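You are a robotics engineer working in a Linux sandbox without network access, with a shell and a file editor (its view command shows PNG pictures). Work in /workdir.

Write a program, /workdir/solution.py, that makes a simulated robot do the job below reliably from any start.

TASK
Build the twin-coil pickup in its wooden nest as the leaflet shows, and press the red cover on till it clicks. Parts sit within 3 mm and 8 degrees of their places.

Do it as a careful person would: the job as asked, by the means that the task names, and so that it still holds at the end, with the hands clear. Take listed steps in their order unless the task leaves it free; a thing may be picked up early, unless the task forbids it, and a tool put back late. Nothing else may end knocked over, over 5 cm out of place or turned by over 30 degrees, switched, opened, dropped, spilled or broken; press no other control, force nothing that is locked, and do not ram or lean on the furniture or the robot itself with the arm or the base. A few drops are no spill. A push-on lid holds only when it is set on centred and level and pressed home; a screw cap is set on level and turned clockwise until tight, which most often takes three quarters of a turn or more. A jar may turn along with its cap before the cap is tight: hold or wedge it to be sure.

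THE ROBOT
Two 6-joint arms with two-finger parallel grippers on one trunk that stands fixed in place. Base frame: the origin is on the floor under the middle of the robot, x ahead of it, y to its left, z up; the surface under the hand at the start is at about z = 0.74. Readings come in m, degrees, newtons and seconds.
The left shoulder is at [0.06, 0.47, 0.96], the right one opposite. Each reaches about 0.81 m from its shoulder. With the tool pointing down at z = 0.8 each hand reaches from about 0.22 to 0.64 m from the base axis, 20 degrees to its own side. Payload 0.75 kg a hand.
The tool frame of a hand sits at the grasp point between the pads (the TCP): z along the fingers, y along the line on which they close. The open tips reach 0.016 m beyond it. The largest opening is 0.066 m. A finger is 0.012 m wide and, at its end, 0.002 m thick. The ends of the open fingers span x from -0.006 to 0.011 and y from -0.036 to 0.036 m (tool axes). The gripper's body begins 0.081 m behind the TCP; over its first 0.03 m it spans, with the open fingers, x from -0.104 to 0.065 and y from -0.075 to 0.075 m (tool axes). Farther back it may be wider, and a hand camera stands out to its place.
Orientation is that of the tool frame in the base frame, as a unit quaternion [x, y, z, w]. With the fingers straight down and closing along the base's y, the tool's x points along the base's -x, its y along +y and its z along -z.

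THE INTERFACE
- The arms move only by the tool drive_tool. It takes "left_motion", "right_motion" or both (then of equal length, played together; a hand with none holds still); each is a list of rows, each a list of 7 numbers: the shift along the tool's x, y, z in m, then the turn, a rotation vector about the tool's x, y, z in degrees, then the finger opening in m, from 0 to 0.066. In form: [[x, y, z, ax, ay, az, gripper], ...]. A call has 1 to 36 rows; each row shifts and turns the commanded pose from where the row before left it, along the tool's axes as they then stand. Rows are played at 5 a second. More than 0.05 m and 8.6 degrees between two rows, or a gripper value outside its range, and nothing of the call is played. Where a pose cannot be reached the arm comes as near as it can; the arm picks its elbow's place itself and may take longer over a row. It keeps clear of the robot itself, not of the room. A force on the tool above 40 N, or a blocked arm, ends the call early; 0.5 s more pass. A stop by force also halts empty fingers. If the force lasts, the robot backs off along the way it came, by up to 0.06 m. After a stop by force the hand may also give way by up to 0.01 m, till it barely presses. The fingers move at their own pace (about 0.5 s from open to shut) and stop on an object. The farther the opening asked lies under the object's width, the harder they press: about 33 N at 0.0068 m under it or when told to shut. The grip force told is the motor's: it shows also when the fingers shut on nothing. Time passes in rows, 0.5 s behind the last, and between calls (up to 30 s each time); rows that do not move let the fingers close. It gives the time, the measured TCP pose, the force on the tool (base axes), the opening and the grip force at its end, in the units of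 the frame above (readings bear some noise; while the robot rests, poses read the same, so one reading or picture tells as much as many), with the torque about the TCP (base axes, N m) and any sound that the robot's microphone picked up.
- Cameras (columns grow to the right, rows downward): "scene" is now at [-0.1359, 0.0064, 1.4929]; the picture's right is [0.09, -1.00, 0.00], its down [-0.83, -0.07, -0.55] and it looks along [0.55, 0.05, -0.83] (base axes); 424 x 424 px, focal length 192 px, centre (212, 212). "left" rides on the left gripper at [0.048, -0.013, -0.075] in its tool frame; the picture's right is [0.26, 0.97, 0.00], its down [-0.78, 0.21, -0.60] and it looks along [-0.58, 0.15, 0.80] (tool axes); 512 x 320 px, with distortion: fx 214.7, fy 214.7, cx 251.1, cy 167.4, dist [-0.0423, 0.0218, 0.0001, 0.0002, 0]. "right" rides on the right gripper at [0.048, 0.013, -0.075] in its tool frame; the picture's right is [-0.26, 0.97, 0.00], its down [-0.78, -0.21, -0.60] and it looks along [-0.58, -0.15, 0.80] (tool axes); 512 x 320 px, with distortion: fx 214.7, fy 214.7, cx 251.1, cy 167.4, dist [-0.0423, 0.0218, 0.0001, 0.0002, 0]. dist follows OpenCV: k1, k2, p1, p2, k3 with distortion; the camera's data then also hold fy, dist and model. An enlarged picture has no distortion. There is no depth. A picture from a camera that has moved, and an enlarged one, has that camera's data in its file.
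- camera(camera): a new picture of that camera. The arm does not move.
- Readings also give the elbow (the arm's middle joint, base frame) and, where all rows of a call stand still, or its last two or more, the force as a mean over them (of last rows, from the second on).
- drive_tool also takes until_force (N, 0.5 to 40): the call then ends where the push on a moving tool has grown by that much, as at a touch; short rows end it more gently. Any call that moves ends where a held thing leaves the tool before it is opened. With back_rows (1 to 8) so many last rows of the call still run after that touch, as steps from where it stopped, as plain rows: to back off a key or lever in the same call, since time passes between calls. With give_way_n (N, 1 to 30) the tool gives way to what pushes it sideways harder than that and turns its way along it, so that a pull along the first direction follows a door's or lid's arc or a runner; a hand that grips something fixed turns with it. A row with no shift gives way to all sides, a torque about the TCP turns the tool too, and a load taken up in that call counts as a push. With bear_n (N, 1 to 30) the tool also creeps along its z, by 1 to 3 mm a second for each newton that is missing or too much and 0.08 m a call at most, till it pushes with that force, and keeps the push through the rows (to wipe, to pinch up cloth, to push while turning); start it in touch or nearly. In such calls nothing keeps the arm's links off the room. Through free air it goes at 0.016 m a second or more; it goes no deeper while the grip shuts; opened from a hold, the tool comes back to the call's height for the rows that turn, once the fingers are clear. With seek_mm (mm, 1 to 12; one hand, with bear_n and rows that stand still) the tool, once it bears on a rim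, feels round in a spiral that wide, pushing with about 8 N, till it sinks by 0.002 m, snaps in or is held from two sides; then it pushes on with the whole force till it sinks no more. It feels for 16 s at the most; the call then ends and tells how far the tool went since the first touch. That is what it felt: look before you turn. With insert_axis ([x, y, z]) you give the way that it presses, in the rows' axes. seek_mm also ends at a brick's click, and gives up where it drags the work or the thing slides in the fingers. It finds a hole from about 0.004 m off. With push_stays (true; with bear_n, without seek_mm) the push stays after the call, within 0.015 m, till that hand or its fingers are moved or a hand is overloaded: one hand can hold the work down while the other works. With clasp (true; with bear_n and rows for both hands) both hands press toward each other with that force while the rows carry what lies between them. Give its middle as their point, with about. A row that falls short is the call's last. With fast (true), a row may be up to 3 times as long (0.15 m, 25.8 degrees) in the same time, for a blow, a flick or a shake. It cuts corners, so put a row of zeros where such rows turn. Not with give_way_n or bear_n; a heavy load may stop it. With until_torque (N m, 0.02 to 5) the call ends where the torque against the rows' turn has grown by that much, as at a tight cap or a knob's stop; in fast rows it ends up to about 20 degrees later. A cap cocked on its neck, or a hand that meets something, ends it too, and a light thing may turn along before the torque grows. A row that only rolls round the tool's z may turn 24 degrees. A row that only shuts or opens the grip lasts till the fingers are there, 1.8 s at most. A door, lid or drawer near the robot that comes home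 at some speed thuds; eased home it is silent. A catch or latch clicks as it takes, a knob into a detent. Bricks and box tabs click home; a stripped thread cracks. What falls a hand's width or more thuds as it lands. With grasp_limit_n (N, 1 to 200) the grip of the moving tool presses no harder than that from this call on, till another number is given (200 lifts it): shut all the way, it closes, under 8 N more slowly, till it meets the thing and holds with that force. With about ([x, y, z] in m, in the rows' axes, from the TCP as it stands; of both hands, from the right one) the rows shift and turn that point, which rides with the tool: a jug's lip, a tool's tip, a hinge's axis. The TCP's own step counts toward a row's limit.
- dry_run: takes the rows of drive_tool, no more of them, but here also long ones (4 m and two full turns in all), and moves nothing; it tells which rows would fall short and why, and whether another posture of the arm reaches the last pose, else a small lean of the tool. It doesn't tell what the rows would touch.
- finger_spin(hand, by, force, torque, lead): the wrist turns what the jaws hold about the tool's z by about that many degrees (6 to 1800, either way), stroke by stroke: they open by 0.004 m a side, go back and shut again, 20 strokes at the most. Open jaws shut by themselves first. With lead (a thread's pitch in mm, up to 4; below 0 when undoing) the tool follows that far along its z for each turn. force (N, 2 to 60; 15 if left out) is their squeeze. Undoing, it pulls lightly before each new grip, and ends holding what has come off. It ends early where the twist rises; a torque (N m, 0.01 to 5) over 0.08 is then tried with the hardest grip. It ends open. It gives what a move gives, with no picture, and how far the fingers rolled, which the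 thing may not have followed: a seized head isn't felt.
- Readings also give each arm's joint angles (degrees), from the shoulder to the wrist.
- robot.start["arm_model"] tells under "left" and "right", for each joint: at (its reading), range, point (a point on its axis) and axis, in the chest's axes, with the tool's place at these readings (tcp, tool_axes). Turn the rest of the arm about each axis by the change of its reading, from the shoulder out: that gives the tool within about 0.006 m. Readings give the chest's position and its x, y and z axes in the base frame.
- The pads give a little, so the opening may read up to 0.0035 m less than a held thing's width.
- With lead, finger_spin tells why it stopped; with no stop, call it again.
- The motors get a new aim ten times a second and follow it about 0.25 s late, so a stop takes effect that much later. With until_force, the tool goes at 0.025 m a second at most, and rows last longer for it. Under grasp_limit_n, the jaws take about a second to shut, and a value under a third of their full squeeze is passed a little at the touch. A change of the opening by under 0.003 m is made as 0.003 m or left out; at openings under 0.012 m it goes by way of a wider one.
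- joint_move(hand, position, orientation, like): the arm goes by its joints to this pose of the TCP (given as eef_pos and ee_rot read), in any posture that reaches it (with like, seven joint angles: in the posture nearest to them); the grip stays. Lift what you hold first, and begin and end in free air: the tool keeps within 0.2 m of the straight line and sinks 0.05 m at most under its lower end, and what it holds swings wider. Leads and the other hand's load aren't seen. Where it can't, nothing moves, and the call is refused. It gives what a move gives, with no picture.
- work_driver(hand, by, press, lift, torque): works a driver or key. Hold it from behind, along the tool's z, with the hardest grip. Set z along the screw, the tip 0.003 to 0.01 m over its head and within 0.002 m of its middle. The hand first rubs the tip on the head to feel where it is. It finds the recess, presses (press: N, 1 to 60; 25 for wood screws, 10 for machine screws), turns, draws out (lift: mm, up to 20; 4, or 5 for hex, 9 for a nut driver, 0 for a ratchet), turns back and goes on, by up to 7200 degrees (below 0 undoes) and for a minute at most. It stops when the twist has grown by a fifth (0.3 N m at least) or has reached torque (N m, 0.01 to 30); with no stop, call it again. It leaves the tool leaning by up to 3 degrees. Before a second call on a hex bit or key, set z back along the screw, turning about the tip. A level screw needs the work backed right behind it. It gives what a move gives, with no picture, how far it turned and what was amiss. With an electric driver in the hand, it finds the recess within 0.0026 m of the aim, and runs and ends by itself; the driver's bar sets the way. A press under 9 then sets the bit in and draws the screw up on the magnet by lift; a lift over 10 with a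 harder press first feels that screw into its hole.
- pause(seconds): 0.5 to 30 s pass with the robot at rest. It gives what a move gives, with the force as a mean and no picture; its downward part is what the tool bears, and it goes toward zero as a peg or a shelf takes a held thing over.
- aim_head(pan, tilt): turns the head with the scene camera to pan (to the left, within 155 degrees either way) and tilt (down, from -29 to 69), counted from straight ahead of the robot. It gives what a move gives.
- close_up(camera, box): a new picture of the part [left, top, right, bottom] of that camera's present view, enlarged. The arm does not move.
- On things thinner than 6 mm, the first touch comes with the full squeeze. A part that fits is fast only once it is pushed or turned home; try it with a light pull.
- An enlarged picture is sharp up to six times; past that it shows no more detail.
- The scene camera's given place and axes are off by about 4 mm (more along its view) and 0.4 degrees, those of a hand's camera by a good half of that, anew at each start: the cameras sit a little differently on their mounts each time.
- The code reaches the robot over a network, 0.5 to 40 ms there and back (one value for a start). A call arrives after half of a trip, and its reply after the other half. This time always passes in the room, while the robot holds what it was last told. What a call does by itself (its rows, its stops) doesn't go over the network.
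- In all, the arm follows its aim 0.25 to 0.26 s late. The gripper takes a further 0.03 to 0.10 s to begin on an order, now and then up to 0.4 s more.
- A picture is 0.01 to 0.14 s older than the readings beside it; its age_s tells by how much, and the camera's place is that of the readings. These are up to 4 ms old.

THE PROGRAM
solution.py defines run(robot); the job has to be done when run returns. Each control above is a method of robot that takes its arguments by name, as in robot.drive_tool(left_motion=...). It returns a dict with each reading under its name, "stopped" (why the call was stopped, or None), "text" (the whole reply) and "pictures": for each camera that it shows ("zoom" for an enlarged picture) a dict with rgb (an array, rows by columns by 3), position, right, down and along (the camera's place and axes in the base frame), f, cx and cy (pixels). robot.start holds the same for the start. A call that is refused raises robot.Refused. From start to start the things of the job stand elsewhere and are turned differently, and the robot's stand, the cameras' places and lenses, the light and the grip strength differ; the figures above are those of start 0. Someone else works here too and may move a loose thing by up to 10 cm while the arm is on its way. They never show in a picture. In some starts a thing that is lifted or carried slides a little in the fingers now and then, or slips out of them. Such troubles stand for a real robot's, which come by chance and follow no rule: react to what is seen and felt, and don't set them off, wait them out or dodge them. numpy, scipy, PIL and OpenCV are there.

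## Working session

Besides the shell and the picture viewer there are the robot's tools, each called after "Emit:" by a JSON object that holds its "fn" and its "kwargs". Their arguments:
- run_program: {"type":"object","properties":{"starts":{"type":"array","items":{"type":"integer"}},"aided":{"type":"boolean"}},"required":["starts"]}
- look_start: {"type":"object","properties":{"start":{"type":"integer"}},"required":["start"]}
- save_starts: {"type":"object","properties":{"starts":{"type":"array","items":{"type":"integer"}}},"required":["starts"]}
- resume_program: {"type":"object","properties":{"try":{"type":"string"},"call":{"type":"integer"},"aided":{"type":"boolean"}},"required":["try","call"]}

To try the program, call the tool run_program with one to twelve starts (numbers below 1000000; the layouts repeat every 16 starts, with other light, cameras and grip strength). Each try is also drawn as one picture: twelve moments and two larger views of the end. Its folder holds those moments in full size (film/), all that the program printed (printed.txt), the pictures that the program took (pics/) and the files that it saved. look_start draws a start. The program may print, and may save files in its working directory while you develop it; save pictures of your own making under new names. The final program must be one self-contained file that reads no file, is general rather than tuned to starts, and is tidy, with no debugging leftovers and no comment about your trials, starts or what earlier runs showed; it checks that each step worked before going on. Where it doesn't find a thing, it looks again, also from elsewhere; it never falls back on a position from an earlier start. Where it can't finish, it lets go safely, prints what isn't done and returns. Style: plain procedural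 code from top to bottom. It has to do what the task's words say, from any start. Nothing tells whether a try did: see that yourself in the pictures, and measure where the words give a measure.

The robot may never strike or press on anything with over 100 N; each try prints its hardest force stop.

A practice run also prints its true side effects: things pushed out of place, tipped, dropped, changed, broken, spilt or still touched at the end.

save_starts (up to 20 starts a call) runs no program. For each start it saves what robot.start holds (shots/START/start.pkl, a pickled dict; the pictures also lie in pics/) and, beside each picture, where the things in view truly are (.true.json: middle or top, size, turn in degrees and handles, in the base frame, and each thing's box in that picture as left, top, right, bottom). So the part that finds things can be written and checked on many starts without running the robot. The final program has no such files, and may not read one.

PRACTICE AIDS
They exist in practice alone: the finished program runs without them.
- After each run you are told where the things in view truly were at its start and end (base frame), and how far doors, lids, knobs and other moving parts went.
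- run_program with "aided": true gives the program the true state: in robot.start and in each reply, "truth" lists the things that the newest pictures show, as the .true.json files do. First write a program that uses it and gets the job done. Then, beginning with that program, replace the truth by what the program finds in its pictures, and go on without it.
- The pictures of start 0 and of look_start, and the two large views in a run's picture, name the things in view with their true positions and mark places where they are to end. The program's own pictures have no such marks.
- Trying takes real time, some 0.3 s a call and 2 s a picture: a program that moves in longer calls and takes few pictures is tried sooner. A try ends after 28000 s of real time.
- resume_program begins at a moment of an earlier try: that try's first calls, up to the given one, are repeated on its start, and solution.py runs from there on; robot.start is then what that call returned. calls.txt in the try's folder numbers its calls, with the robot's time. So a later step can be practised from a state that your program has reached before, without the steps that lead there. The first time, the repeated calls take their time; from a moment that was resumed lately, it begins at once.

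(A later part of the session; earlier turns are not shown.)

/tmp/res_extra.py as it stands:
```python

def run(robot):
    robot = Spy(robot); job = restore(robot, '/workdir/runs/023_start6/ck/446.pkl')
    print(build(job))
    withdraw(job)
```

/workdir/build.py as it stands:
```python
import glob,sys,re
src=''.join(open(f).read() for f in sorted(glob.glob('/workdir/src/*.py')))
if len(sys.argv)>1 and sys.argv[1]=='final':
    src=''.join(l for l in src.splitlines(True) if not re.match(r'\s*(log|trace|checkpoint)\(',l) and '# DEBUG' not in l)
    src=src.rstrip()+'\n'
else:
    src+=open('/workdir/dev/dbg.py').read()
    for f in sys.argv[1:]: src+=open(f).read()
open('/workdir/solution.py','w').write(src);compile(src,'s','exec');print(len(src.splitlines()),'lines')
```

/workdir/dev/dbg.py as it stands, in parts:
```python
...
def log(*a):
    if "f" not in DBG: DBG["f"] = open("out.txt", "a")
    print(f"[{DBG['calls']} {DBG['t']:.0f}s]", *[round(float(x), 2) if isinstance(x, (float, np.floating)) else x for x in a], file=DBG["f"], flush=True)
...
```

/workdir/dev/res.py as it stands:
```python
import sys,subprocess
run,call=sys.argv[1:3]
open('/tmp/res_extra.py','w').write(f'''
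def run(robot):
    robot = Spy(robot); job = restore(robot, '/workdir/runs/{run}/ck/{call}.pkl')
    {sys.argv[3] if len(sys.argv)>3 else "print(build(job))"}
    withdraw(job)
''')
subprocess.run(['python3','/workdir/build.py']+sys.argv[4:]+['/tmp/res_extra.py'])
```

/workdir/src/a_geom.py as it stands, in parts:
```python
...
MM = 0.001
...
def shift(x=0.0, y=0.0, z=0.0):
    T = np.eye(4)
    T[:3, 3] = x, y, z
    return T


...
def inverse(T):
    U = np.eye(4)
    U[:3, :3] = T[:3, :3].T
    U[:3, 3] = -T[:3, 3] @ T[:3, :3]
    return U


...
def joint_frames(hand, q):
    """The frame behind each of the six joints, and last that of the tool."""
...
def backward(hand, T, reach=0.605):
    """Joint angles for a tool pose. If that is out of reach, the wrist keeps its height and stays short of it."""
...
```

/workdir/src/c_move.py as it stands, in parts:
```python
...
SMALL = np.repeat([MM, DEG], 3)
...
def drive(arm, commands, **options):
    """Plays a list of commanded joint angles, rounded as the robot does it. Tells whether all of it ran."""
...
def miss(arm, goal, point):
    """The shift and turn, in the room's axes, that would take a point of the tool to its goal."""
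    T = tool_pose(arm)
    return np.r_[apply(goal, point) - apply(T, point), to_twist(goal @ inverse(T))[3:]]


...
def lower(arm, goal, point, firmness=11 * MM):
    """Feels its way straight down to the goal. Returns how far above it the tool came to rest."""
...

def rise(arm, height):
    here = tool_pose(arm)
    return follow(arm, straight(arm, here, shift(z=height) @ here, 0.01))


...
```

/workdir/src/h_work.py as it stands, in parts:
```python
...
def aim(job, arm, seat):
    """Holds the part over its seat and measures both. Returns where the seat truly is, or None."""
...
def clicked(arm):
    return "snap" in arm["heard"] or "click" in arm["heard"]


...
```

Emit:
{"fn": "run_program", "kwargs": {"starts": [2,3,8,10,12,15], "aided": true}}

```text
start 2: the program ran to its end; ended at 681 s after 410 calls; force stops 0; side effects: none; picture: runs/027_start2/film.png
truly, at the start (base frame, m): green pickup base middle [0.341, 0.024, 0.757], turned -94.0 degrees; grey bar magnet middle [0.629, -0.087, 0.744], turned 55.0 degrees; wound coil middle [0.388, -0.155, 0.747], turned 150.0 degrees; grey bar magnet middle [0.638, -0.214, 0.744], turned 67.0 degrees; wound coil middle [0.549, -0.181, 0.747], turned 152.0 degrees; steel pole piece middle [0.536, 0.179, 0.75], turned -156.0 degrees; steel pole piece middle [0.624, 0.125, 0.75], turned 26.0 degrees; steel pole piece middle [0.633, -0.038, 0.75], turned 166.0 degrees; steel pole piece middle [0.433, 0.171, 0.75], turned -38.0 degrees; steel pole piece middle [0.576, 0.209, 0.75], turned 84.0 degrees; steel pole piece middle [0.412, 0.054, 0.75], turned 154.0 degrees; steel pole piece middle [0.394, -0.003, 0.75], turned 174.0 degrees; red pickup cover middle [0.615, 0.043, 0.754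], turned -68.0 degrees; silver knurled nut middle [0.375, 0.255, 0.744], turned -90.0 degrees; silver knurled nut middle [0.435, 0.255, 0.744], turned -90.0 degrees; silver knurled nut middle [0.495, 0.255, 0.744], turned -90.0 degrees
truly, at the end (base frame, m): green pickup base middle [0.48, -0.056, 0.766], turned -90.0 degrees; wound coil middle [0.469, -0.056, 0.771], turned -90.0 degrees; wound coil middle [0.492, -0.056, 0.771], turned -90.0 degrees; steel pole piece middle [0.469, -0.046, 0.774], turned -105.0 degrees; steel pole piece middle [0.492, -0.046, 0.774], turned 19.0 degrees; steel pole piece middle [0.469, -0.065, 0.774], turned 135.0 degrees; steel pole piece middle [0.492, -0.065, 0.774], turned 14.0 degrees; steel pole piece middle [0.469, -0.027, 0.774], turned -15.0 degrees; steel pole piece middle [0.492, -0.027, 0.774], turned 106.0 degrees; steel pole piece middle [0.492, -0.084, 0.774], turned 75.0 degrees; steel pole piece middle [0.469, -0.084, 0.774], turned 165.0 degrees; red pickup cover middle [0.48, -0.056, 0.77], turned -90.0 degrees; tapered control panel middle [0.37, 0.4, 0.751], turned -90.0 degrees; brown carton left bottom flap middle [0.378, -0.565, 0.748], turned to 0.0 degrees (shut 90.0, open 0.0); brown carton front bottom flap middle [0.374, -0.595, 0.742], turned to 0.0 degrees (shut 90.0, open 0.0); brown carton left wall middle [0.465, -0.565, 0.748], turned to 2.0 degrees (shut 90.0, open 0.0)
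truly, parts that move: brown carton left bottom flap turns from 90 (shut) to 0 (open) degrees: 0 at the start, 0 to 0 on the way, 0 at the end; brown carton front bottom flap turns from 90 (shut) to 0 (open) degrees: 0 at the start, 0 to 0 on the way, 0 at the end; brown carton left wall turns from 90 (shut) to 0 (open) degrees: 2 at the start, 2 to 2 on the way, 2 at the end
The pickup is built and its cover is pressed home.

start 3: the program ran to its end; ended at 788 s after 534 calls; force stops 0; side effects: none; picture: runs/027_start3/film.png
truly, at the start (base frame, m): green pickup base middle [0.34, 0.219, 0.752], turned 48.0 degrees; grey bar magnet middle [0.413, 0.125, 0.744], turned -129.0 degrees; wound coil middle [0.35, -0.103, 0.747], turned -132.0 degrees; grey bar magnet middle [0.48, -0.082, 0.744], turned 159.0 degrees; wound coil middle [0.596, -0.107, 0.747], turned 64.0 degrees; steel pole piece middle [0.327, 0.02, 0.75], turned 55.0 degrees; steel pole piece middle [0.397, 0.0, 0.75], turned -157.0 degrees; steel pole piece middle [0.334, 0.123, 0.75], turned -49.0 degrees; steel pole piece middle [0.46, 0.296, 0.75], turned -36.0 degrees; steel pole piece middle [0.308, -0.019, 0.75], turned 18.0 degrees; steel pole piece middle [0.406, 0.037, 0.75], turned 112.0 degrees; steel pole piece middle [0.6, 0.289, 0.75], turned -60.0 degrees; steel pole piece middle [0.424, -0.147, 0.75], turned -45.0 degrees; red pickup cover middle [0.615, 0.078, 0.754], turned 122.0 degrees; silver knurled nut middle [0.375, 0.355, 0.744], turned -90.0 degrees; silver knurled nut middle [0.435, 0.355, 0.744], turned -90.0 degrees
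truly, at the end (base frame, m): green pickup base middle [0.481, 0.044, 0.766], turned 90.0 degrees; grey bar magnet middle [0.492, 0.044, 0.76], turned -90.0 degrees; wound coil middle [0.492, 0.045, 0.771], turned -90.0 degrees; grey bar magnet middle [0.47, 0.044, 0.76], turned -90.0 degrees; wound coil middle [0.47, 0.044, 0.771], turned 90.0 degrees; steel pole piece middle [0.469, 0.035, 0.774], turned 71.0 degrees; steel pole piece middle [0.47, 0.054, 0.774], turned 139.0 degrees; steel pole piece middle [0.492, 0.073, 0.774], turned 13.0 degrees; steel pole piece middle [0.492, 0.054, 0.774], turned -42.0 degrees; steel pole piece middle [0.492, 0.016, 0.774], turned 44.0 degrees; steel pole piece middle [0.47, 0.072, 0.774], turned 130.0 degrees; steel pole piece middle [0.492, 0.035, 0.774], turned -89.0 degrees; steel pole piece middle [0.469, 0.016, 0.774], turned -75.0 degrees; red pickup cover middle [0.481, 0.044, 0.77], turned 90.0 degrees; tapered control panel middle [0.37, 0.5, 0.751], turned -90.0 degrees; brown carton left bottom flap middle [0.378, -0.465, 0.748], turned to 0.0 degrees (shut 90.0, open 0.0)
truly, parts that move: brown carton left bottom flap turns from 90 (shut) to 0 (open) degrees: 0 at the start, 0 to 0 on the way, 0 at the end; brown carton front bottom flap turns from 90 (shut) to 0 (open) degrees: 0 at the start, 0 to 0 on the way, 0 at the end; brown carton left wall turns from 90 (shut) to 0 (open) degrees: 2 at the start, 2 to 2 on the way, 2 at the end
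The pickup is built and its cover is pressed home.

start 8: the program ran to its end; ended at 765 s after 468 calls; force stops 0; side effects: none; picture: runs/027_start8/film.png
truly, at the start (base frame, m): green pickup base middle [0.328, -0.153, 0.752], turned -53.0 degrees; grey bar magnet middle [0.257, 0.064, 0.744], turned 104.0 degrees; wound coil middle [0.533, -0.144, 0.747], turned -77.0 degrees; grey bar magnet middle [0.357, -0.013, 0.744], turned -115.0 degrees; wound coil middle [0.588, 0.115, 0.747], turned 88.0 degrees; steel pole piece middle [0.333, 0.056, 0.75], turned 129.0 degrees; steel pole piece middle [0.475, 0.252, 0.75], turned -17.0 degrees; steel pole piece middle [0.335, 0.085, 0.75], turned 33.0 degrees; steel pole piece middle [0.506, 0.253, 0.75], turned 77.0 degrees; steel pole piece middle [0.324, 0.167, 0.75], turned 152.0 degrees; steel pole piece middle [0.354, 0.24, 0.75], turned 99.0 degrees; steel pole piece middle [0.486, -0.05, 0.75], turned 146.0 degrees; red pickup cover middle [0.538, -0.017, 0.754], turned -92.0 degrees; silver knurled nut middle [0.325, 0.305, 0.744], turned -90.0 degrees; silver knurled nut middle [0.385, 0.305, 0.744], turned -90.0 degrees; silver knurled nut middle [0.445, 0.305, 0.744], turned -90.0 degrees
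truly, at the end (base frame, m): green pickup base middle [0.43, -0.005, 0.766], turned -90.0 degrees; wound coil middle [0.419, -0.006, 0.771], turned -91.0 degrees; grey bar magnet middle [0.419, -0.005, 0.76], turned -90.0 degrees; wound coil middle [0.441, -0.006, 0.771], turned 90.0 degrees; steel pole piece middle [0.419, -0.034, 0.774], turned 71.0 degrees; steel pole piece middle [0.419, 0.004, 0.774], turned -14.0 degrees; steel pole piece middle [0.419, -0.015, 0.774], turned -18.0 degrees; steel pole piece middle [0.441, 0.004, 0.774], turned 79.0 degrees; steel pole piece middle [0.419, 0.023, 0.774], turned 165.0 degrees; steel pole piece middle [0.441, 0.023, 0.774], turned -16.0 degrees; steel pole piece middle [0.441, -0.015, 0.774], turned 136.0 degrees; steel pole piece middle [0.441, -0.034, 0.774], turned 127.0 degrees; red pickup cover middle [0.43, -0.005, 0.77], turned -90.0 degrees; tapered control panel middle [0.32, 0.45, 0.751], turned -90.0 degrees; brown carton left bottom flap middle [0.328, -0.515, 0.748], turned to 0.0 degrees (shut 90.0, open 0.0); brown carton front bottom flap middle [0.324, -0.545, 0.742], turned to 0.0 degrees (shut 90.0, open 0.0)
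truly, parts that move: brown carton left bottom flap turns from 90 (shut) to 0 (open) degrees: 0 at the start, 0 to 0 on the way, 0 at the end; brown carton front bottom flap turns from 90 (shut) to 0 (open) degrees: 0 at the start, 0 to 0 on the way, 0 at the end; brown carton left wall turns from 90 (shut) to 0 (open) degrees: 2 at the start, 2 to 2 on the way, 2 at the end
The pickup is built and its cover is pressed home.

start 10: the program ran to its end; ended at 776 s after 515 calls; force stops 0; side effects: none; picture: runs/027_start10/film.png
truly, at the start (base frame, m): green pickup base middle [0.342, 0.074, 0.761], turned -78.0 degrees; grey bar magnet middle [0.328, -0.04, 0.744], turned 119.0 degrees; wound coil middle [0.547, 0.061, 0.747], turned 171.0 degrees; grey bar magnet middle [0.465, -0.066, 0.744], turned 94.0 degrees; wound coil middle [0.517, -0.086, 0.747], turned -75.0 degrees; steel pole piece middle [0.341, 0.185, 0.75], turned -5.0 degrees; steel pole piece middle [0.575, 0.136, 0.75], turned -66.0 degrees; steel pole piece middle [0.589, -0.025, 0.75], turned 174.0 degrees; steel pole piece middle [0.51, 0.164, 0.75], turned -173.0 degrees; steel pole piece middle [0.396, -0.018, 0.75], turned -149.0 degrees; steel pole piece middle [0.469, -0.009, 0.75], turned -98.0 degrees; steel pole piece middle [0.505, 0.126, 0.75], turned 167.0 degrees; red pickup cover middle [0.565, 0.315, 0.754], turned -102.0 degrees; red tape gun middle [0.439, -0.228, 0.769], turned 5.0 degrees; silver knurled nut middle [0.385, 0.405, 0.744], turned -90.0 degrees; silver knurled nut middle [0.325, 0.405, 0.744], turned -90.0 degrees
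truly, at the end (base frame, m): green pickup base middle [0.43, 0.094, 0.766], turned 90.0 degrees; wound coil middle [0.441, 0.095, 0.771], turned 90.0 degrees; grey bar magnet middle [0.442, 0.094, 0.76], turned 90.0 degrees; wound coil middle [0.418, 0.095, 0.771], turned -90.0 degrees; steel pole piece middle [0.418, 0.123, 0.774], turned 15.0 degrees; steel pole piece middle [0.418, 0.104, 0.774], turned -71.0 degrees; steel pole piece middle [0.418, 0.066, 0.774], turned -134.0 degrees; steel pole piece middle [0.441, 0.123, 0.774], turned -171.0 degrees; steel pole piece middle [0.441, 0.067, 0.774], turned -135.0 degrees; steel pole piece middle [0.441, 0.104, 0.774], turned -24.0 degrees; steel pole piece middle [0.441, 0.086, 0.774], turned -108.0 degrees; steel pole piece middle [0.418, 0.085, 0.774], turned -178.0 degrees; red pickup cover middle [0.43, 0.094, 0.77], turned 90.0 degrees; brown carton left bottom flap middle [0.328, -0.415, 0.748], turned to 0.0 degrees (shut 90.0, open 0.0); brown carton front bottom flap middle [0.324, -0.445, 0.742], turned to 0.0 degrees (shut 90.0, open 0.0); tapered control panel middle [0.32, 0.55, 0.751], turned -90.0 degrees
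truly, parts that move: brown carton left bottom flap turns from 90 (shut) to 0 (open) degrees: 0 at the start, 0 to 0 on the way, 0 at the end; brown carton front bottom flap turns from 90 (shut) to 0 (open) degrees: 0 at the start, 0 to 0 on the way, 0 at the end; brown carton left wall turns from 90 (shut) to 0 (open) degrees: 2 at the start, 2 to 2 on the way, 2 at the end; brown carton left top flap turns from 90 (shut) to 0 (open) degrees: 0 at the start, 0 to 0 on the way, 0 at the end
The pickup is built and its cover is pressed home.

start 12: the program ran to its end; ended at 1094 s after 782 calls; force stops 0; side effects: none; picture: runs/027_start12/film.png
truly, at the start (base frame, m): green pickup base middle [0.312, -0.021, 0.757], turned 81.0 degrees; grey bar magnet middle [0.442, -0.175, 0.744], turned 179.0 degrees; wound coil middle [0.483, -0.112, 0.747], turned -2.0 degrees; grey bar magnet middle [0.414, -0.044, 0.744], turned 115.0 degrees; wound coil middle [0.587, -0.147, 0.747], turned 106.0 degrees; steel pole piece middle [0.383, -0.182, 0.75], turned 162.0 degrees; steel pole piece middle [0.632, 0.248, 0.75], turned 158.0 degrees; steel pole piece middle [0.423, 0.013, 0.75], turned -25.0 degrees; steel pole piece middle [0.328, 0.07, 0.75], turned -149.0 degrees; steel pole piece middle [0.358, 0.193, 0.75], turned 19.0 degrees; steel pole piece middle [0.363, 0.07, 0.75], turned -24.0 degrees; steel pole piece middle [0.302, -0.143, 0.75], turned 76.0 degrees; red pickup cover middle [0.588, -0.025, 0.754], turned 6.0 degrees; silver knurled nut middle [0.435, 0.305, 0.744], turned -90.0 degrees; silver knurled nut middle [0.495, 0.305, 0.744], turned -90.0 degrees; red jack nut middle [0.555, 0.305, 0.744], turned -90.0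 degrees
truly, at the end (base frame, m): green pickup base middle [0.48, -0.004, 0.766], turned 90.0 degrees; wound coil middle [0.469, -0.004, 0.771], turned 90.0 degrees; wound coil middle [0.492, -0.004, 0.771], turned 90.0 degrees; steel pole piece middle [0.469, -0.032, 0.774], turned 54.0 degrees; steel pole piece middle [0.492, -0.013, 0.774], turned 161.0 degrees; steel pole piece middle [0.492, 0.005, 0.774], turned -78.0 degrees; steel pole piece middle [0.492, 0.025, 0.774], turned -117.0 degrees; steel pole piece middle [0.47, 0.005, 0.774], turned 47.0 degrees; steel pole piece middle [0.469, 0.025, 0.774], turned -18.0 degrees; steel pole piece middle [0.492, -0.032, 0.774], turned -45.0 degrees; steel pole piece middle [0.47, -0.013, 0.774], turned -177.0 degrees; red pickup cover middle [0.48, -0.004, 0.77], turned 90.0 degrees; tapered control panel middle [0.37, 0.45, 0.751], turned -90.0 degrees; brown carton left bottom flap middle [0.378, -0.515, 0.748], turned to 0.0 degrees (shut 90.0, open 0.0); brown carton front bottom flap middle [0.374, -0.545, 0.742], turned to 0.0 degrees (shut 90.0, open 0.0); brown carton left wall middle [0.465, -0.515, 0.748], turned to 2.0 degrees (shut 90.0, open 0.0)
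truly, parts that move: brown carton left bottom flap turns from 90 (shut) to 0 (open) degrees: 0 at the start, 0 to 0 on the way, 0 at the end; brown carton front bottom flap turns from 90 (shut) to 0 (open) degrees: 0 at the start, 0 to 0 on the way, 0 at the end; brown carton left wall turns from 90 (shut) to 0 (open) degrees: 2 at the start, 2 to 2 on the way, 2 at the end
The pickup is built and its cover is pressed home.

start 15: the program ran to its end; ended at 805 s after 504 calls; force stops 0; side effects: none; picture: runs/027_start15/film.png
truly, at the start (base frame, m): green pickup base middle [0.284, 0.156, 0.758], turned -129.0 degrees; grey bar magnet middle [0.292, -0.105, 0.744], turned -170.0 degrees; wound coil middle [0.365, 0.009, 0.747], turned -13.0 degrees; grey bar magnet middle [0.433, -0.103, 0.744], turned 20.0 degrees; wound coil middle [0.551, -0.088, 0.747], turned -124.0 degrees; steel pole piece middle [0.573, 0.194, 0.75], turned 50.0 degrees; steel pole piece middle [0.516, 0.198, 0.75], turned -131.0 degrees; steel pole piece middle [0.459, 0.327, 0.75], turned 22.0 degrees; steel pole piece middle [0.546, 0.361, 0.75], turned -3.0 degrees; steel pole piece middle [0.567, 0.259, 0.75], turned 82.0 degrees; steel pole piece middle [0.583, 0.303, 0.75], turned -65.0 degrees; steel pole piece middle [0.574, 0.017, 0.75], turned -3.0 degrees; steel pole piece middle [0.591, 0.107, 0.75], turned -65.0 degrees; red pickup cover middle [0.523, 0.114, 0.754], turned -81.0 degrees; red tape gun middle [0.439, -0.228, 0.769], turned 5.0 degrees; silver knurled nut middle [0.325, 0.405, 0.744], turned -90.0 degrees
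truly, at the end (base frame, m): green pickup base middle [0.431, 0.094, 0.766], turned -90.0 degrees; wound coil middle [0.419, 0.094, 0.771], turned -90.0 degrees; grey bar magnet middle [0.42, 0.094, 0.76], turned 90.0 degrees; wound coil middle [0.442, 0.094, 0.771], turned -90.0 degrees; steel pole piece middle [0.442, 0.065, 0.774], turned 47.0 degrees; steel pole piece middle [0.419, 0.085, 0.774], turned -133.0 degrees; steel pole piece middle [0.419, 0.123, 0.774], turned 15.0 degrees; steel pole piece middle [0.419, 0.103, 0.774], turned -42.0 degrees; steel pole piece middle [0.442, 0.104, 0.774], turned 75.0 degrees; steel pole piece middle [0.42, 0.065, 0.774], turned -45.0 degrees; steel pole piece middle [0.442, 0.084, 0.774], turned -57.0 degrees; steel pole piece middle [0.442, 0.123, 0.774], turned -105.0 degrees; red pickup cover middle [0.431, 0.094, 0.77], turned -90.0 degrees; tapered control panel middle [0.32, 0.55, 0.751], turned -90.0 degrees; silver knurled nut middle [0.325, 0.405, 0.744], turned -90.0 degrees; brown carton left bottom flap middle [0.328, -0.415, 0.748], turned to 0.0 degrees (shut 90.0, open 0.0)
truly, parts that move: brown carton left bottom flap turns from 90 (shut) to 0 (open) degrees: 0 at the start, 0 to 0 on the way, 0 at the end; brown carton front bottom flap turns from 90 (shut) to 0 (open) degrees: 0 at the start, 0 to 0 on the way, 0 at the end; brown carton left top flap turns from 90 (shut) to 0 (open) degrees: 0 at the start, 0 to 0 on the way, 0 at the end
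The pickup is built and its cover is pressed home.
```

```bash
cd /workdir && cp -r src src_027 && python3 dev/sum.py 027 26
```

```text
== 027_start2 409 676s bas:0 mag:00 coi:00 pol:00000000 cov:0 pre:FT The pickup is built and its cover is pressed home.
== 027_start3 533 784s bas:0 mag:000 coi:00 pol:000010000 cov:012345 pre:FT The pickup is built and its cover is pressed home.
   99 SEATED magnet 3.87 [1.83 -1.95 3.74 0.16 0.2 -0.34]
   137 grip -0.36 width 10.9 [2.58 -1.16 0.36] [2.27 -0.84 0.64 0.37 -0.31 -0.28]
   175 PLAN coil [356. -109. 747.] right [22. 0. 0. 20. 0. 0.] cost 5.36 aside
   302 held 0.98 [-1. -0.04 0.07 0.25 -3.03 0.21]
== 027_start8 467 761s bas:0 mag:00 coi:00 pol:00000000 cov:012 pre:FFT The pickup is built and its cover is pressed home.
   47 check base 0.8 [-2.81 -1.53 -5.06 -0.72 0.58 -0.16]
   unfinished 44 PLAN base [329. -149. 748.] right [27. -42. 0. 25. 0. 0.] cost 0.09 [0. 0.]
   82 REPLY drive_tool stopped in row 5 (right hand): the held thing left the tool; the commanded pose is now the measured one ['st
   84 SEATED magnet inf False
   89 survey 13 min worth 0.77
   unfinished 72 PLAN magnet [261. 67. 744.] right [12. 8. 0. 40. 0. 0.] cost 1.53 [0. 11.6]
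   185 grip -2.83 width 21.5 [-0.56 0.79 2.83] [0.25 0.8 3.43 -0.71 -0.09 -0.42]
   230 check pole 0.66 [-0.64 -0.21 -0.11 -0. -0.02 -0. ]
== 027_start10 514 772s bas:0 mag:0123456700 coi:00 pol:00000000 cov:0 pre:FT The pickup is built and its cover is pressed home.
   79 grip -3.1 width 10.9 [1.82 -1.75 3.1 ] [1.9 -1.21 3.12 -0.47 -0.41 -0.08]
   329 held 0.91 [-0.1 0.12 -0.36 -0.21 -3.46 -0.12]
== 027_start12 781 1090s bas:0 mag:00 coi:00123456701 pol:00000000 cov:01234567012345 pre:FT The pickup is built and its cover is pressed home.
   148 PLAN coil [588. -149. 747.] right [22. 0. 0. 20. 0. 6.] cost 7.33 aside
   177 grip -3.16 width 21.5 [1.05 0.75 3.16] [-0.24 0.5 3.06 -0.2 0. 0.2 ]
   462 held 0.86 [-0.21 0.16 -0.05 0.09 -3.41 -0.14]
   475 check pole 0.63 [0.22 -0.59 -0.07 0.01 0. 0. ]
== 027_start15 503 801s bas:0 mag:00 coi:00 pol:001000000 cov:0123 pre:T The pickup is built and its cover is pressed home.
   70 check magnet 0.08 [6.35 6.6 -0. -0. 0. 4.5 ]
   75 survey 13 min worth 0.83
   unfinished 67 PLAN magnet [434. -105. 744.] right [12. 0. 0. 40. 0. 0.] cost 1.36 [0. 11.6]
   163 PLAN coil [551. -89. 747.] right [22. 0. 0. 25. 0. 0.] cost 7.22 aside
   193 REPLY drive_tool stopped in row 7 (right hand): the held thing left the tool; the commanded pose is now the measured one ['st
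   195 SEATED coil inf False
   200 survey 10 min worth 0.83
   unfinished 183 PLAN coil [521. -96. 747.] right [22. 0. 0. 40. 0. 0.] cost 2.18 [0. -11.6]
   271 held 0.95 [-0.29 0.04 0.24 -0.01 3.78 0.09]
```

```bash
cd /workdir && for r in 3 12 15 8; do echo "== $r"; awk '/PLAN cover/{f=1} f' runs/027_start$r/out.txt | awk '/   step/{last2=last; last=$0; next} /insert/{print last} {print}' | grep -v "held\|after\|seat nest\|press" | sed -E 's/^\[([0-9]+) [0-9]+s\]/\1/; s/ +/ /g' | cut -c1-75 | paste - - - | cut -c1-200; done
```

```text
== 3
409 PLAN cover [620. 73. 754.] left [52. 0. 0. 35. 0. 0.] cost 0.41 [0. 0.]	411 check cover 0.99 [ 0.29 -1.06 0.1 0. -0.02 0.02]	418 grip 0.01 width 50.8 [ 1.54 1.02 -0.01] [-0.38 0.12 0.02 0.25 -0.17
420 seat pickup 0.86 [ 0.11 -0.22 0.02 0.08 -0.01 0.05]	434 step [-0.7 0.4 -3.4 0.3 -0.8 -0.3] lead 12.68	434 insert cover 0 short 3.43 stop 0.0 width 50.8
437 seat pickup 0.77 [ 0.43 0.59 -0.25 0.09 -0.04 0.3 ]	450 step [-0.7 1. -4. 0.2 -0.7 -0. ] lead 11.03	450 insert cover 1 short 4.01 stop 0.0 width 50.8
453 seat pickup 0.81 [ 0.58 0.63 -0.14 0.09 -0.01 0.36]	467 step [-1.4 1.3 -3.9 -0.1 -0.3 -0.4] lead 12.38	467 insert cover 2 short 3.89 stop 0.0 width 50.8
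470 seat pickup 0.82 [ 0.24 0.48 -0.02 0.03 0. 0.68]	484 step [-2.2 2.7 -3.7 0.7 0.1 0.1] lead 12.66	484 insert cover 3 short 3.68 stop 0.0 width 50.8
487 seat pickup 0.81 [-0.09 0.54 -0.15 0.07 -0.04 0.53]	495 step [ -2. 1.7 -21.5 0.3 -0.3 -0.5] lead 12.83	495 insert cover 4 short 21.49 stop 0.0 width 50.8
498 seat pickup 0.82 [-0.33 0.46 -0.2 0.1 -0.03 0.51]	513 step [-1.1 0.7 -1.3 -0.1 -0. -0.1] lead 11.02	513 insert cover 5 short 1.28 stop 0.0 width 50.8
520 SEATED cover 1.53 [ 0.27 -0.24 1.43 -0.11 0.11 0.31]	528 REPLY drive_tool None ['heard: snap']	533 SEATED cover 0.57 [-0.56 -0.76 0.22 0.1 -0.38 -0.1 ]
== 12
499 PLAN cover [588. -28. 754.] right [52. 12. 0. 40. 0. 0.] cost 1.83 [0. 	502 check cover 0.99 [-0.97 -0.6 0.05 -0. -0.12 -0.01]	511 grip -0.85 width 50.7 [ 0.1 -0.95 0.85] [ 0.2 -0.95 1.04 -0.39 0.
514 seat pickup 0.86 [ 0.98 -1.04 -0.05 0.06 -0.02 0.55]	527 step [-1.6 -1.8 -5.1 -0.7 0.3 0.1] lead 12.29	527 insert cover 0 short 5.13 stop 0.0 width 50.7
530 seat pickup 0.88 [ 1.01 -0.89 0.02 0.13 -0.09 0.4 ]	543 step [-1.1 -0.8 -4.5 -0.4 -0.1 0.2] lead 12.24	543 insert cover 1 short 4.49 stop 0.0 width 50.7
546 seat pickup 0.8 [ 1.18 -0.54 -0.09 0.15 -0.04 0.32]	559 step [-1.1 0.2 -4.4 -0.1 -0.3 0.3] lead 13.12	559 insert cover 2 short 4.42 stop 0.0 width 50.7
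562 seat pickup 0.83 [ 1.05 -0.75 -0.12 0.16 -0.05 0.29]	575 step [-1.1 -0.9 -4.8 -0.4 0.1 0. ] lead 12.69	575 insert cover 3 short 4.75 stop 0.0 width 50.7
578 seat pickup 0.82 [ 1.22 -0.87 -0.35 0.17 -0.07 0.28]	591 step [-1.6 -1.4 -5.5 -0.7 -0.1 0.2] lead 12.85	591 insert cover 4 short 5.46 stop 0.0 width 50.7
594 seat pickup 0.85 [ 1.29 -0.92 -0.13 0.16 -0.04 0.25]	607 step [-1.1 -1.5 -5.2 -0.5 0. 0.2] lead 13.03	607 insert cover 5 short 5.16 stop 0.0 width 50.7
610 seat pickup 0.83 [ 1.25 -0.88 -0.21 0.15 -0.05 0.3 ]	623 step [-2.1 -0.9 -4.7 -0.3 -0. 0.4] lead 12.09	623 insert cover 6 short 4.72 stop 0.0 width 50.7
626 seat pickup 0.85 [ 1.14 -1. 0.06 0.1 -0.07 0.35]	639 step [-1.6 -1.5 -4.9 -0.5 0.1 0.3] lead 12.22	639 insert cover 7 short 4.91 stop 0.0 width 50.7
652 put down True [-0.86 -1.63 -0.33 -0.24 0.5 -0.18] 50.7	655 CHECKPOINT	655 PLAN cover [589. -27. 754.] right [52. 12. 0. 40. 0. 0.] cost 3.41 [0. 
657 check cover 0.99 [-0.86 -2.35 -0.37 0.01 -0.09 0.18]	663 grip 0.09 width 51.1 [ 0.78 1.95 -0.09] [ 0.53 2.2 -0.26 -0.43 -0.06 0.	666 seat pickup 0.85 [ 1.14 -0.6 -0.29 0.17 -0.03 0.23]
680 step [-1.4 -1.1 -4.7 -0.5 -0. 0.2] lead 14.55	680 insert cover 0 short 4.74 stop 0.0 width 51.1	683 seat pickup 0.85 [ 1.58 -0.9 -0.49 0.17 -0.08 0.2 ]
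696 step [-0.6 -1.3 -5.2 -0.6 0. -0. ] lead 12.76	696 insert cover 1 short 5.25 stop 0.0 width 50.7	699 seat pickup 0.8 [ 1.09 -0.61 -0.22 0.15 -0.04 0.1 ]
712 step [-1.7 -1. -5. -0.5 -0. 0.3] lead 12.8	712 insert cover 2 short 4.97 stop 0.0 width 50.7	715 seat pickup 0.79 [ 1.2 -0.7 -0.2 0.14 -0.05 -0.04]
728 step [-1. -1. -4.8 -0.6 -0.3 0.2] lead 13.08	728 insert cover 3 short 4.82 stop 0.0 width 50.7	731 seat pickup 0.76 [ 1.24 -0.72 -0.3 0.15 -0.04 0.03]
745 step [-0.8 -1.1 -5. -0.7 -0.1 -0. ] lead 15.38	745 insert cover 4 short 5.04 stop 0.0 width 50.7	748 seat pickup 0.8 [ 1.23 -0.51 -0.23 0.13 -0.03 -0.1 ]
762 step [-0.5 -0.5 -1.9 -0.3 -0.2 -0.1] lead 11.63	762 insert cover 5 short 1.93 stop 0.0 width 50.7	769 SEATED cover 1.37 [ 1.15 -0.85 1.29 0.08 -0.09 0.01]
776 REPLY drive_tool None ['heard: snap']	781 SEATED cover 0.12 [ 0.73 -0.63 0.01 0.02 0.12 -0.03]	
== 15
406 PLAN cover [523. 113. 754.] left [52. 0. 0. 25. 0. 0.] cost 0.12 [0. 0.	408 check cover 0.99 [-0.05 0.11 -0.02 0.02 0. 0.06]	413 grip -0.43 width 50.7 [-0.77 -0.23 0.43] [-0.66 -0.25 1.14 0.22 0.7
415 seat pickup 0.84 [-0.62 -0.32 -0.37 -0.01 -0.05 0.02]	430 step [-1.8 1. -3.6 -0.1 0.3 -0. ] lead 12.39	430 insert cover 0 short 3.61 stop 0.0 width 51.1
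433 seat pickup 0.84 [-0.99 -1.12 -0.14 0.02 -0.05 0.03]	448 step [-1. 1.8 -3.9 -0. 0.4 -0. ] lead 12.53	448 insert cover 1 short 3.91 stop 0.0 width 50.7
451 seat pickup 0.78 [-1.07 -0.24 -0.04 0.16 -0.01 0.39]	466 step [-1.7 1.3 -2.8 0.4 0.3 0.2] lead 12.33	466 insert cover 2 short 2.84 stop 0.0 width 51.1
469 seat pickup 0.82 [-1.15 -0.84 -0.2 0.11 -0.01 0.09]	485 step [-2. 0.4 -1.7 0.2 0.4 -0.1] lead 11.37	485 insert cover 3 short 1.66 stop 0.0 width 51.1
492 SEATED cover 1.25 [-0.46 -0.56 1.24 0.3 0.01 0.17]	498 REPLY drive_tool None ['heard: snap']	503 SEATED cover 0.2 [-0.64 -0.63 0.09 0.27 0.12 0.09]
== 8
392 PLAN cover [543. -13. 754.] right [52. 0. 0. 40. 0. 0.] cost 0.82 [0. 0	395 check cover 0.99 [-0.21 0.32 0.25 -0.05 -0.05 0.18]	401 grip 0.06 width 50.7 [ 1.35 0.59 -0.06] [ 0.87 0.38 -0.36 0.02 0
403 seat pickup 0.78 [ 0.09 0.14 0.06 -0.02 -0.01 0.44]	416 step [-1.2 -1.8 -5.1 -0.7 -0.1 0.2] lead 11.67	416 insert cover 0 short 5.07 stop 0.0 width 50.7
419 seat pickup 0.78 [-0.21 -0.19 -0.38 0.04 -0. 0.21]	428 step [ -1.2 -2.1 -22.1 -0.7 0. 0.3] lead 17.1	428 insert cover 1 short 22.12 stop 0.0 width 50.7
431 seat pickup 0.79 [ 0.08 0.18 -0.57 0.09 0.07 -0.28]	446 step [-0.5 -1.8 -1.9 -0.3 0. 0.5] lead 13.99	446 insert cover 2 short 1.95 stop 0.0 width 50.7
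453 SEATED cover 1.28 [ 0.36 -0.67 1.18 0.12 -0.11 -0.47]	462 REPLY drive_tool None ['heard: snap']	467 SEATED cover 0.34 [-0.34 -0.03 0.12 -0.36 -0.23 -0.46]
```

```bash
cd /workdir && grep -B8 -A3 "grip -3.1" runs/027_start10/out.txt runs/027_start12/out.txt -h | cut -c1-130; grep -h "insert magnet" runs/027_start10/out.txt | head -3;  grep -h "insert coil" runs/027_start12/out.txt | head -4; grep -B7 "grip -2.8" runs/027_start8/out.txt | cut -c1-100
```

```text
[70 197s] PLAN magnet [327. -49. 744.] left [12.  0.  0. -5.  0.  0.] cost 2.21 [ 0.  11.6]
[72 204s] check magnet 0.88 [ 0.21 -0.33  0.31 -0.    0.02 -0.04]
[73 205s]    step [  0.3  -1.4 -11.6  -0.6  -0.1   0.3] lead 5.4
[74 206s]    step [ 0.6 -2.  -7.7 -0.9 -0.2  0.3] lead 5.36
[75 207s]    step [-0.7  1.5 -6.4  0.1  0.1  0.2] lead 7.19
[76 208s]    step [ 0.3  0.9 -3.   0.1 -0.1  0.2] lead 6.38
[77 209s]    step [ 0.5  0.9 -1.6  0.1 -0.1  0.2] lead 7.53
[78 210s]    step [ 1.8 -1.8  3.1 -0.6 -0.5 -0.1] lead 4.26
[79 210s] grip -3.1 width 10.9 [ 1.82 -1.75  3.1 ] [ 1.9  -1.21  3.12 -0.47 -0.41 -0.08]
[81 217s] held 0.94 [-0.23  0.18  0.45  0.06  0.59  0.07]
[81 217s] seat base 0.86 [ 0.1   0.69 -0.09  0.01  0.    0.  ]
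[82 218s]    step [-0.4  0.8 -8.9  0.1 -0.3  0.1] lead 5.62
--
[169 324s] check coil 0.95 [-0.67 -0.62 -0.13  0.    0.02 -0.41]
[170 325s]    step [ -0.3   0.4 -14.7  -0.   -0.1   0.1] lead 8.52
[171 326s]    step [ 0.5  1.1 -9.1  0.1 -0.3  0.2] lead 6.99
[172 327s]    step [ 2.1  1.6 -3.8  0.2 -0.7  0.2] lead 5.26
[173 328s]    step [ 1.3  0.5 -1.2 -0.  -0.4 -0.2] lead 5.22
[174 328s]    step [-1.7 -1.2 -1.5 -0.5  0.4  0.1] lead 7.0
[175 329s]    step [-1.9 -1.1 -1.2 -0.6  0.5 -0. ] lead 8.22
[176 330s]    step [ 1.1  0.8  3.2 -0.1 -0.2 -0.1] lead 5.3
[177 331s] grip -3.16 width 21.5 [1.05 0.75 3.16] [-0.24  0.5   3.06 -0.2   0.    0.2 ]
[179 335s] held 0.96 [ 0.25 -0.    0.21  0.44  0.11 -0.38]
[179 335s] seat base 0.75 [ 0.28  0.49  0.01  0.   -0.    0.53]
[180 336s]    step [  0.1   1.3 -13.2   0.1   0.4   0.6] lead 6.49
[90 226s] insert magnet 0 short 4.42 stop 2.0 width 10.9
[102 237s] insert magnet 1 short 4.5 stop 2.0 width 10.9
[114 249s] insert magnet 2 short 4.48 stop 2.0 width 10.9
[141 292s] insert coil 0 short 0.46 stop 0.0 width 21.1
[186 342s] insert coil 0 short 8.96 stop 6.85 width 21.5
[194 349s] insert coil 1 short 13.65 stop 6.85 width 21.5
[204 358s] insert coil 2 short 8.6 stop 6.85 width 21.5
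[178 358s]    step [ -0.3   0.3 -12.2  -0.7   0.1   0. ] lead 5.77
[179 359s]    step [ 0.6 -0.3 -7.6 -0.8 -0.2  0.1] lead 5.13
[180 360s]    step [ 0.2 -0.2 -5.3 -0.8 -0.2  0.1] lead 5.83
[181 361s]    step [-0.5  0.1 -3.3 -0.8  0.   0.1] lead 6.33
[182 362s]    step [-0.9  0.2 -2.8 -0.8  0.2  0.2] lead 8.32
[183 363s]    step [-2.4  0.6 -1.6 -0.8  0.5 -0.1] lead 9.6
[184 364s]    step [-0.6  0.8  2.8 -0.7  0.1 -0.3] lead 6.67
[185 364s] grip -2.83 width 21.5 [-0.56  0.79  2.83] [ 0.25  0.8   3.43 -0.71 -0.09 -0.42]
```

```bash
cd /workdir && f(){ awk -v a=$2 -v b=$3 '{n=substr($1,2)+0} n>=a&&n<=b&&/step/' runs/$1/out.txt | sed -E 's/^\[([0-9]+) [0-9]+s\] +step//' | cut -c1-52; }; paste <(f 027_start12 515 527) <(f 027_start12 579 591) <(f 027_start3 454 467) | column -t -s$'\t'; echo; paste <(f 022_start0 435 447) <(f 022_start1 478 491) <(f 027_start15 416 430)| column -t -s$'\t'
```

```text
bash: column: command not found
bash: column: command not found
```

```bash
cd /workdir && cat > dev/steps.py <<'E'
import sys,re,itertools
cols=[]
for a in sys.argv[1:]:
    r,lo,hi=a.split(':');c=[a]
    for l in open(f'/workdir/runs/{r}/out.txt'):
        if ' step ' in l and int(lo)<=int(l[1:].split()[0])<=int(hi):
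            n=[float(x) for x in re.findall(r'-?\d+\.?\d*',l.split('step')[1])];c.append(''.join(f'{x:5.1f}' if i!=2 else f'{x:6.1f}' for i,x in enumerate(n)))
    cols.append(c)
for row in itertools.zip_longest(*cols,fillvalue=''): print(' |'.join(f'{x:37s}' for x in row))
E
python3 dev/steps.py 027_start12:515:527 027_start12:579:591 027_start3:454:467; python3 dev/steps.py 022_start0:435:447 022_start1:478:491 027_start15:416:430
```

```text
027_start12:515:527                   |027_start12:579:591                   |027_start3:454:467                   
  0.4 -0.2 -37.9 -0.3  0.2 -0.1  5.4  |  0.9  0.1 -37.7 -0.1  0.1 -0.0  5.3  | -0.3 -0.7 -35.5 -0.2 -0.0 -0.1  2.9 
 -0.8  0.1 -34.4  0.0  0.3 -0.1  6.1  |  0.7  0.6 -33.0 -0.1 -0.2 -0.1  4.7  | -0.9 -0.6 -31.7 -0.5 -0.1 -0.2  3.3 
 -0.1  0.2 -30.2  0.1  0.2 -0.4  6.0  |  0.5  0.1 -29.5 -0.1 -0.2 -0.1  5.3  | -0.5  0.3 -28.4 -0.2 -0.1 -0.1  3.8 
  0.3 -0.1 -26.4  0.0 -0.2 -0.1  6.1  | -0.3  0.0 -25.9 -0.1 -0.1 -0.1  5.7  | -0.2  0.3 -24.2 -0.1 -0.1  0.1  3.6 
  0.8 -0.3 -22.4 -0.1 -0.3 -0.1  6.1  |  0.0  0.3 -21.1 -0.1 -0.2 -0.2  4.9  | -0.0  0.4 -21.6 -0.1 -0.0  0.2  5.0 
 -1.6 -1.8 -21.5 -0.5  0.3 -0.1  9.1  |  0.0 -0.2 -17.4 -0.2 -0.1 -0.2  5.2  | -0.4  0.0 -18.1 -0.2 -0.2  0.0  5.5 
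 -1.8 -0.4 -16.9 -0.0  0.2  0.2  8.6  | -0.7 -0.7 -14.6 -0.4 -0.0 -0.0  6.4  |  0.4 -0.9 -11.8 -0.6 -0.5  0.0  3.2 
 -0.4  0.9 -11.1  0.3 -0.1 -0.0  6.8  | -0.8 -0.8 -11.2 -0.5  0.1 -0.0  6.9  |  0.4 -0.9  -7.5 -0.5 -0.7 -0.0  3.0 
  0.8  1.2  -6.4  0.4 -0.3 -0.1  6.3  | -0.3 -0.2  -7.1 -0.2 -0.2 -0.0  6.9  | -0.8  0.5  -6.3 -0.3 -0.2 -0.0  4.8 
 -0.5  0.3  -4.8  0.1 -0.1  0.2  7.3  | -0.4 -0.3  -5.0 -0.2 -0.2  0.1  7.7  | -1.5  1.2  -5.5 -0.0  0.1  0.1  6.5 
 -0.9 -1.2  -5.0 -0.4  0.1 -0.1  9.8  | -0.7 -0.7  -5.1 -0.4 -0.2  0.0 10.2  | -1.3  1.1  -4.1 -0.0 -0.1  0.0  7.6 
 -1.6 -1.8  -5.1 -0.7  0.3  0.1 12.3  | -1.6 -1.4  -5.5 -0.7 -0.1  0.2 12.8  | -1.1  1.1  -3.9 -0.2 -0.5 -0.5  9.9 
                                      |                                      | -1.4  1.3  -3.9 -0.1 -0.3 -0.4 12.4 
022_start0:435:447                    |022_start1:478:491                    |027_start15:416:430                  
  1.9 -0.1 -36.1 -0.0 -1.1  0.1  6.7  |  1.2 -0.3 -29.3  0.5 -0.1 -0.0  3.6  |  0.5  0.1 -30.6 -0.1  0.3  0.1 -2.3 
 -0.1  0.1 -33.0  0.1 -0.4 -0.1  7.6  |  0.8 -0.8 -26.7  0.2  0.1 -0.1  5.0  | -0.6  0.3 -28.4 -0.1  0.5  0.2 -0.6 
 -0.8 -0.1 -29.6  0.0 -0.4  0.1  8.3  |  0.4  0.2 -22.1  0.6 -0.0  0.2  4.3  | -0.3 -0.4 -23.2 -0.3  0.4  0.1 -1.6 
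 -0.9 -0.2 -25.6  0.0 -0.4  0.3  8.3  | -0.7  0.8 -18.5  0.7  0.3  0.2  4.8  | -0.6 -0.3 -19.1 -0.4  0.2 -0.2 -1.6 
 -0.9 -0.2 -22.2 -0.2 -0.4  0.2  8.8  | -0.4  0.5 -14.8  0.7  0.3  0.2  5.2  |  0.6 -1.2 -14.8 -0.6 -0.1 -0.1 -1.9 
 -0.3 -0.5 -17.4 -0.2 -0.3 -0.0  8.1  | -0.3  0.5 -10.4  0.7  0.3  0.1  4.8  |  0.3 -0.3 -11.1 -0.4 -0.0  0.2 -1.7 
  0.2 -0.4 -13.7 -0.1 -0.4 -0.1  8.4  |  0.3 -0.1  -5.1  0.8  0.2  0.2  3.6  |  0.9 -0.4  -6.6 -0.6 -0.2  0.2 -2.1 
  0.5  0.5  -8.4  0.1 -0.3 -0.1  7.0  |  0.2 -0.4  -3.4  0.6  0.4 -0.0  4.4  | -0.2  0.1  -5.1 -0.3 -0.1  0.0 -1.0 
  1.4  1.2  -5.3  0.3 -0.6 -0.3  7.4  | -0.0 -0.6  -1.9  0.5  0.4 -0.0  5.4  | -1.1  0.8  -4.6 -0.1  0.1 -0.1  1.0 
 -0.8 -0.5  -3.1 -0.4  0.0  0.1  7.5  | -0.0 -1.0  -1.8  0.3  0.5 -0.1  7.0  | -1.3  1.1  -4.5 -0.0  0.2 -0.1  3.4 
 -0.5 -0.2  -1.9 -0.1 -0.2  0.1  8.9  | -0.3 -1.0  -1.6  0.2  0.4  0.1  8.4  | -1.7  1.7  -4.3 -0.0  0.4 -0.0  5.7 
 -0.6 -0.8  -2.2 -0.4 -0.1  0.0 10.8  | -0.4 -1.1  -1.4  0.1  0.5  0.0  9.6  | -1.9  1.0  -3.8 -0.0  0.4 -0.0  7.7 
 -0.8 -1.0  -2.1 -0.6 -0.1  0.0 12.5  | -0.3 -1.0  -1.1  0.2  0.2  0.2 10.7  | -1.9  1.1  -3.8  0.1  0.3 -0.0 10.0 
                                      | -0.5 -1.1  -1.0  0.2  0.3  0.3 12.1  | -1.8  1.0  -3.6 -0.1  0.3 -0.0 12.4 
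```

```bash
cd /workdir && python3 - <<'E'
p='src/c_move.py';s=open(p).read()
s=s.replace('''def rise(''','''def rub(arm):
    """Slides the tool to and fro along the arm on what it bears on, while it sweeps slowly sideways."""
    start, waist = arm["command"], joint_frames(arm["hand"], arm["joints"])[0]
    phase = np.linspace(0, 2 * np.pi, 33)
    offsets = np.c_[-4 * np.sin(4 * phase), 5 * np.sin(phase), 0 * phase] @ waist[:3, :3].T * MM
    return drive(arm, [backward(arm["hand"], shift(*offset) @ start) for offset in offsets])


def rise(''')
open(p,'w').write(s)
E
cat > /tmp/exp.py <<'E'
def insert(job, arm, seat):
    held, kind = arm["held"], arm["held"]["kind"]
    for x, y in [(0,0),(1,0),(-1.2,1.2),(1,0),(-1.2,-1.2),(1.5,1.5),(1.5,-1.5),(1,0)]:
        target = aim(job, arm, seat @ shift(x * MM, y * MM))
        foot, to_tool = held["pose"][:3, 3], inverse(held["pose"])
        goal = target @ to_tool
        o = [lower(arm, goal, foot)/MM]
        for k in range(2):
            if 2.5 < o[-1] < 7:
                rub(arm); o.append(-miss(arm, goal, foot)[2]/MM)
        log("EXP", (x, y), np.array(o), miss(arm, goal, foot)/SMALL, clicked(arm))
        if clicked(arm): break
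    return True
E
python3 dev/res.py 027_start12 499 "print(build(job))" /tmp/exp.py
```

```text
1707 lines
```

Emit:
{"fn": "resume_program", "kwargs": {"try": "027_start12", "call": 499}}

```text
start 12: the program crashed; ended at 741 s after 0 calls; force stops 0; side effects: none; picture: runs/028_start12/film.png
truly, at the start (base frame, m): green pickup base middle [0.312, -0.021, 0.757], turned 81.0 degrees; grey bar magnet middle [0.442, -0.175, 0.744], turned 179.0 degrees; wound coil middle [0.483, -0.112, 0.747], turned -2.0 degrees; grey bar magnet middle [0.414, -0.044, 0.744], turned 115.0 degrees; wound coil middle [0.587, -0.147, 0.747], turned 106.0 degrees; steel pole piece middle [0.383, -0.182, 0.75], turned 162.0 degrees; steel pole piece middle [0.632, 0.248, 0.75], turned 158.0 degrees; steel pole piece middle [0.423, 0.013, 0.75], turned -25.0 degrees; steel pole piece middle [0.328, 0.07, 0.75], turned -149.0 degrees; steel pole piece middle [0.358, 0.193, 0.75], turned 19.0 degrees; steel pole piece middle [0.363, 0.07, 0.75], turned -24.0 degrees; steel pole piece middle [0.302, -0.143, 0.75], turned 76.0 degrees; red pickup cover middle [0.588, -0.025, 0.754], turned 6.0 degrees; silver knurled nut middle [0.435, 0.305, 0.744], turned -90.0 degrees; silver knurled nut middle [0.495, 0.305, 0.744], turned -90.0 degrees; red jack nut middle [0.555, 0.305, 0.744], turned -90.0 degrees
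truly, at the end (base frame, m): green pickup base middle [0.481, -0.004, 0.766], turned 90.0 degrees; wound coil middle [0.469, -0.004, 0.771], turned 90.0 degrees; wound coil middle [0.492, -0.004, 0.771], turned 90.0 degrees; steel pole piece middle [0.493, -0.013, 0.774], turned 161.0 degrees; red pickup cover middle [0.588, -0.025, 0.754], turned 6.0 degrees; tapered control panel middle [0.37, 0.45, 0.751], turned -90.0 degrees; brown carton left bottom flap middle [0.378, -0.515, 0.748], turned to 0.0 degrees (shut 90.0, open 0.0); brown carton front bottom flap middle [0.374, -0.545, 0.742], turned to 0.0 degrees (shut 90.0, open 0.0); brown carton left wall middle [0.465, -0.515, 0.748], turned to 2.0 degrees (shut 90.0, open 0.0); silver knurled nut middle [0.375, 0.305, 0.744], turned -90.0 degrees; silver knurled nut middle [0.435, 0.305, 0.744], turned -90.0 degrees; brown carton back bottom flap middle [0.374, -0.705, 0.751], turned to 0.0 degrees (shut 90.0, open 0.0); red tape gun middle [0.489, -0.328, 0.769], turned 5.0 degrees; brown carton left top flap middle [0.553, -0.515, 0.748], turned to 0.0 degrees (shut 90.0, open 0.0); silver knurled nut middle [0.495, 0.305, 0.744], turned -90.0 degrees; brown carton back wall middle [0.465, -0.705, 0.751], turned to 178.0 degrees (shut 90.0, open 0.0)
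truly, parts that move: brown carton left bottom flap turns from 90 (shut) to 0 (open) degrees: 0 at the start, 0 to 0 on the way, 0 at the end; brown carton front bottom flap turns from 90 (shut) to 0 (open) degrees: 0 at the start, 0 to 0 on the way, 0 at the end; brown carton left wall turns from 90 (shut) to 0 (open) degrees: 2 at the start, 2 to 2 on the way, 2 at the end; brown carton back bottom flap turns from 90 (shut) to 0 (open) degrees: 0 at the start, 0 to 0 on the way, 0 at the end; brown carton left top flap turns from 90 (shut) to 0 (open) degrees: 0 at the start, 0 to 0 on the way, 0 at the end; brown carton back wall turns from 90 (shut) to 0 (open) degrees: 178 at the start, 178 to 178 on the way, 178 at the end
Traceback (most recent call last):
  File "solution.py", line 1705, in run
    robot = Spy(robot); job = restore(robot, '/workdir/runs/027_start12/ck/499.pkl')
                              ~~~~~~~^^^^^^^^^^^^^^^^^^^^^^^^^^^^^^^^^^^^^^^^^^^^^^^
  File "solution.py", line 1685, in restore
    job = pickle.load(open(path, "rb")); robot.start = job.pop("start"); job["robot"] = robot
                      ~~~~^^^^^^^^^^^^
FileNotFoundError: [Errno 2] No such file or directory: '/workdir/runs/027_start12/ck/499.pkl'
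```

```bash
cd /workdir && grep -h "EXP\|SEATED\|REPLY\|held" runs/028*/out.txt | cut -c1-130
```

```text
grep: runs/028*/out.txt: No such file or directory
```

```bash
cd /workdir; for r in 12 3 15; do ls runs/027_start$r/ck | sort -n | tail -3 | tr '\n' ' '; echo; done; python3 dev/res.py 027_start12 498 "print(build(job))" /tmp/exp.py
```

```text
473.pkl 498.pkl 655.pkl 
368.pkl 388.pkl 409.pkl 
364.pkl 388.pkl 406.pkl 
1707 lines
```

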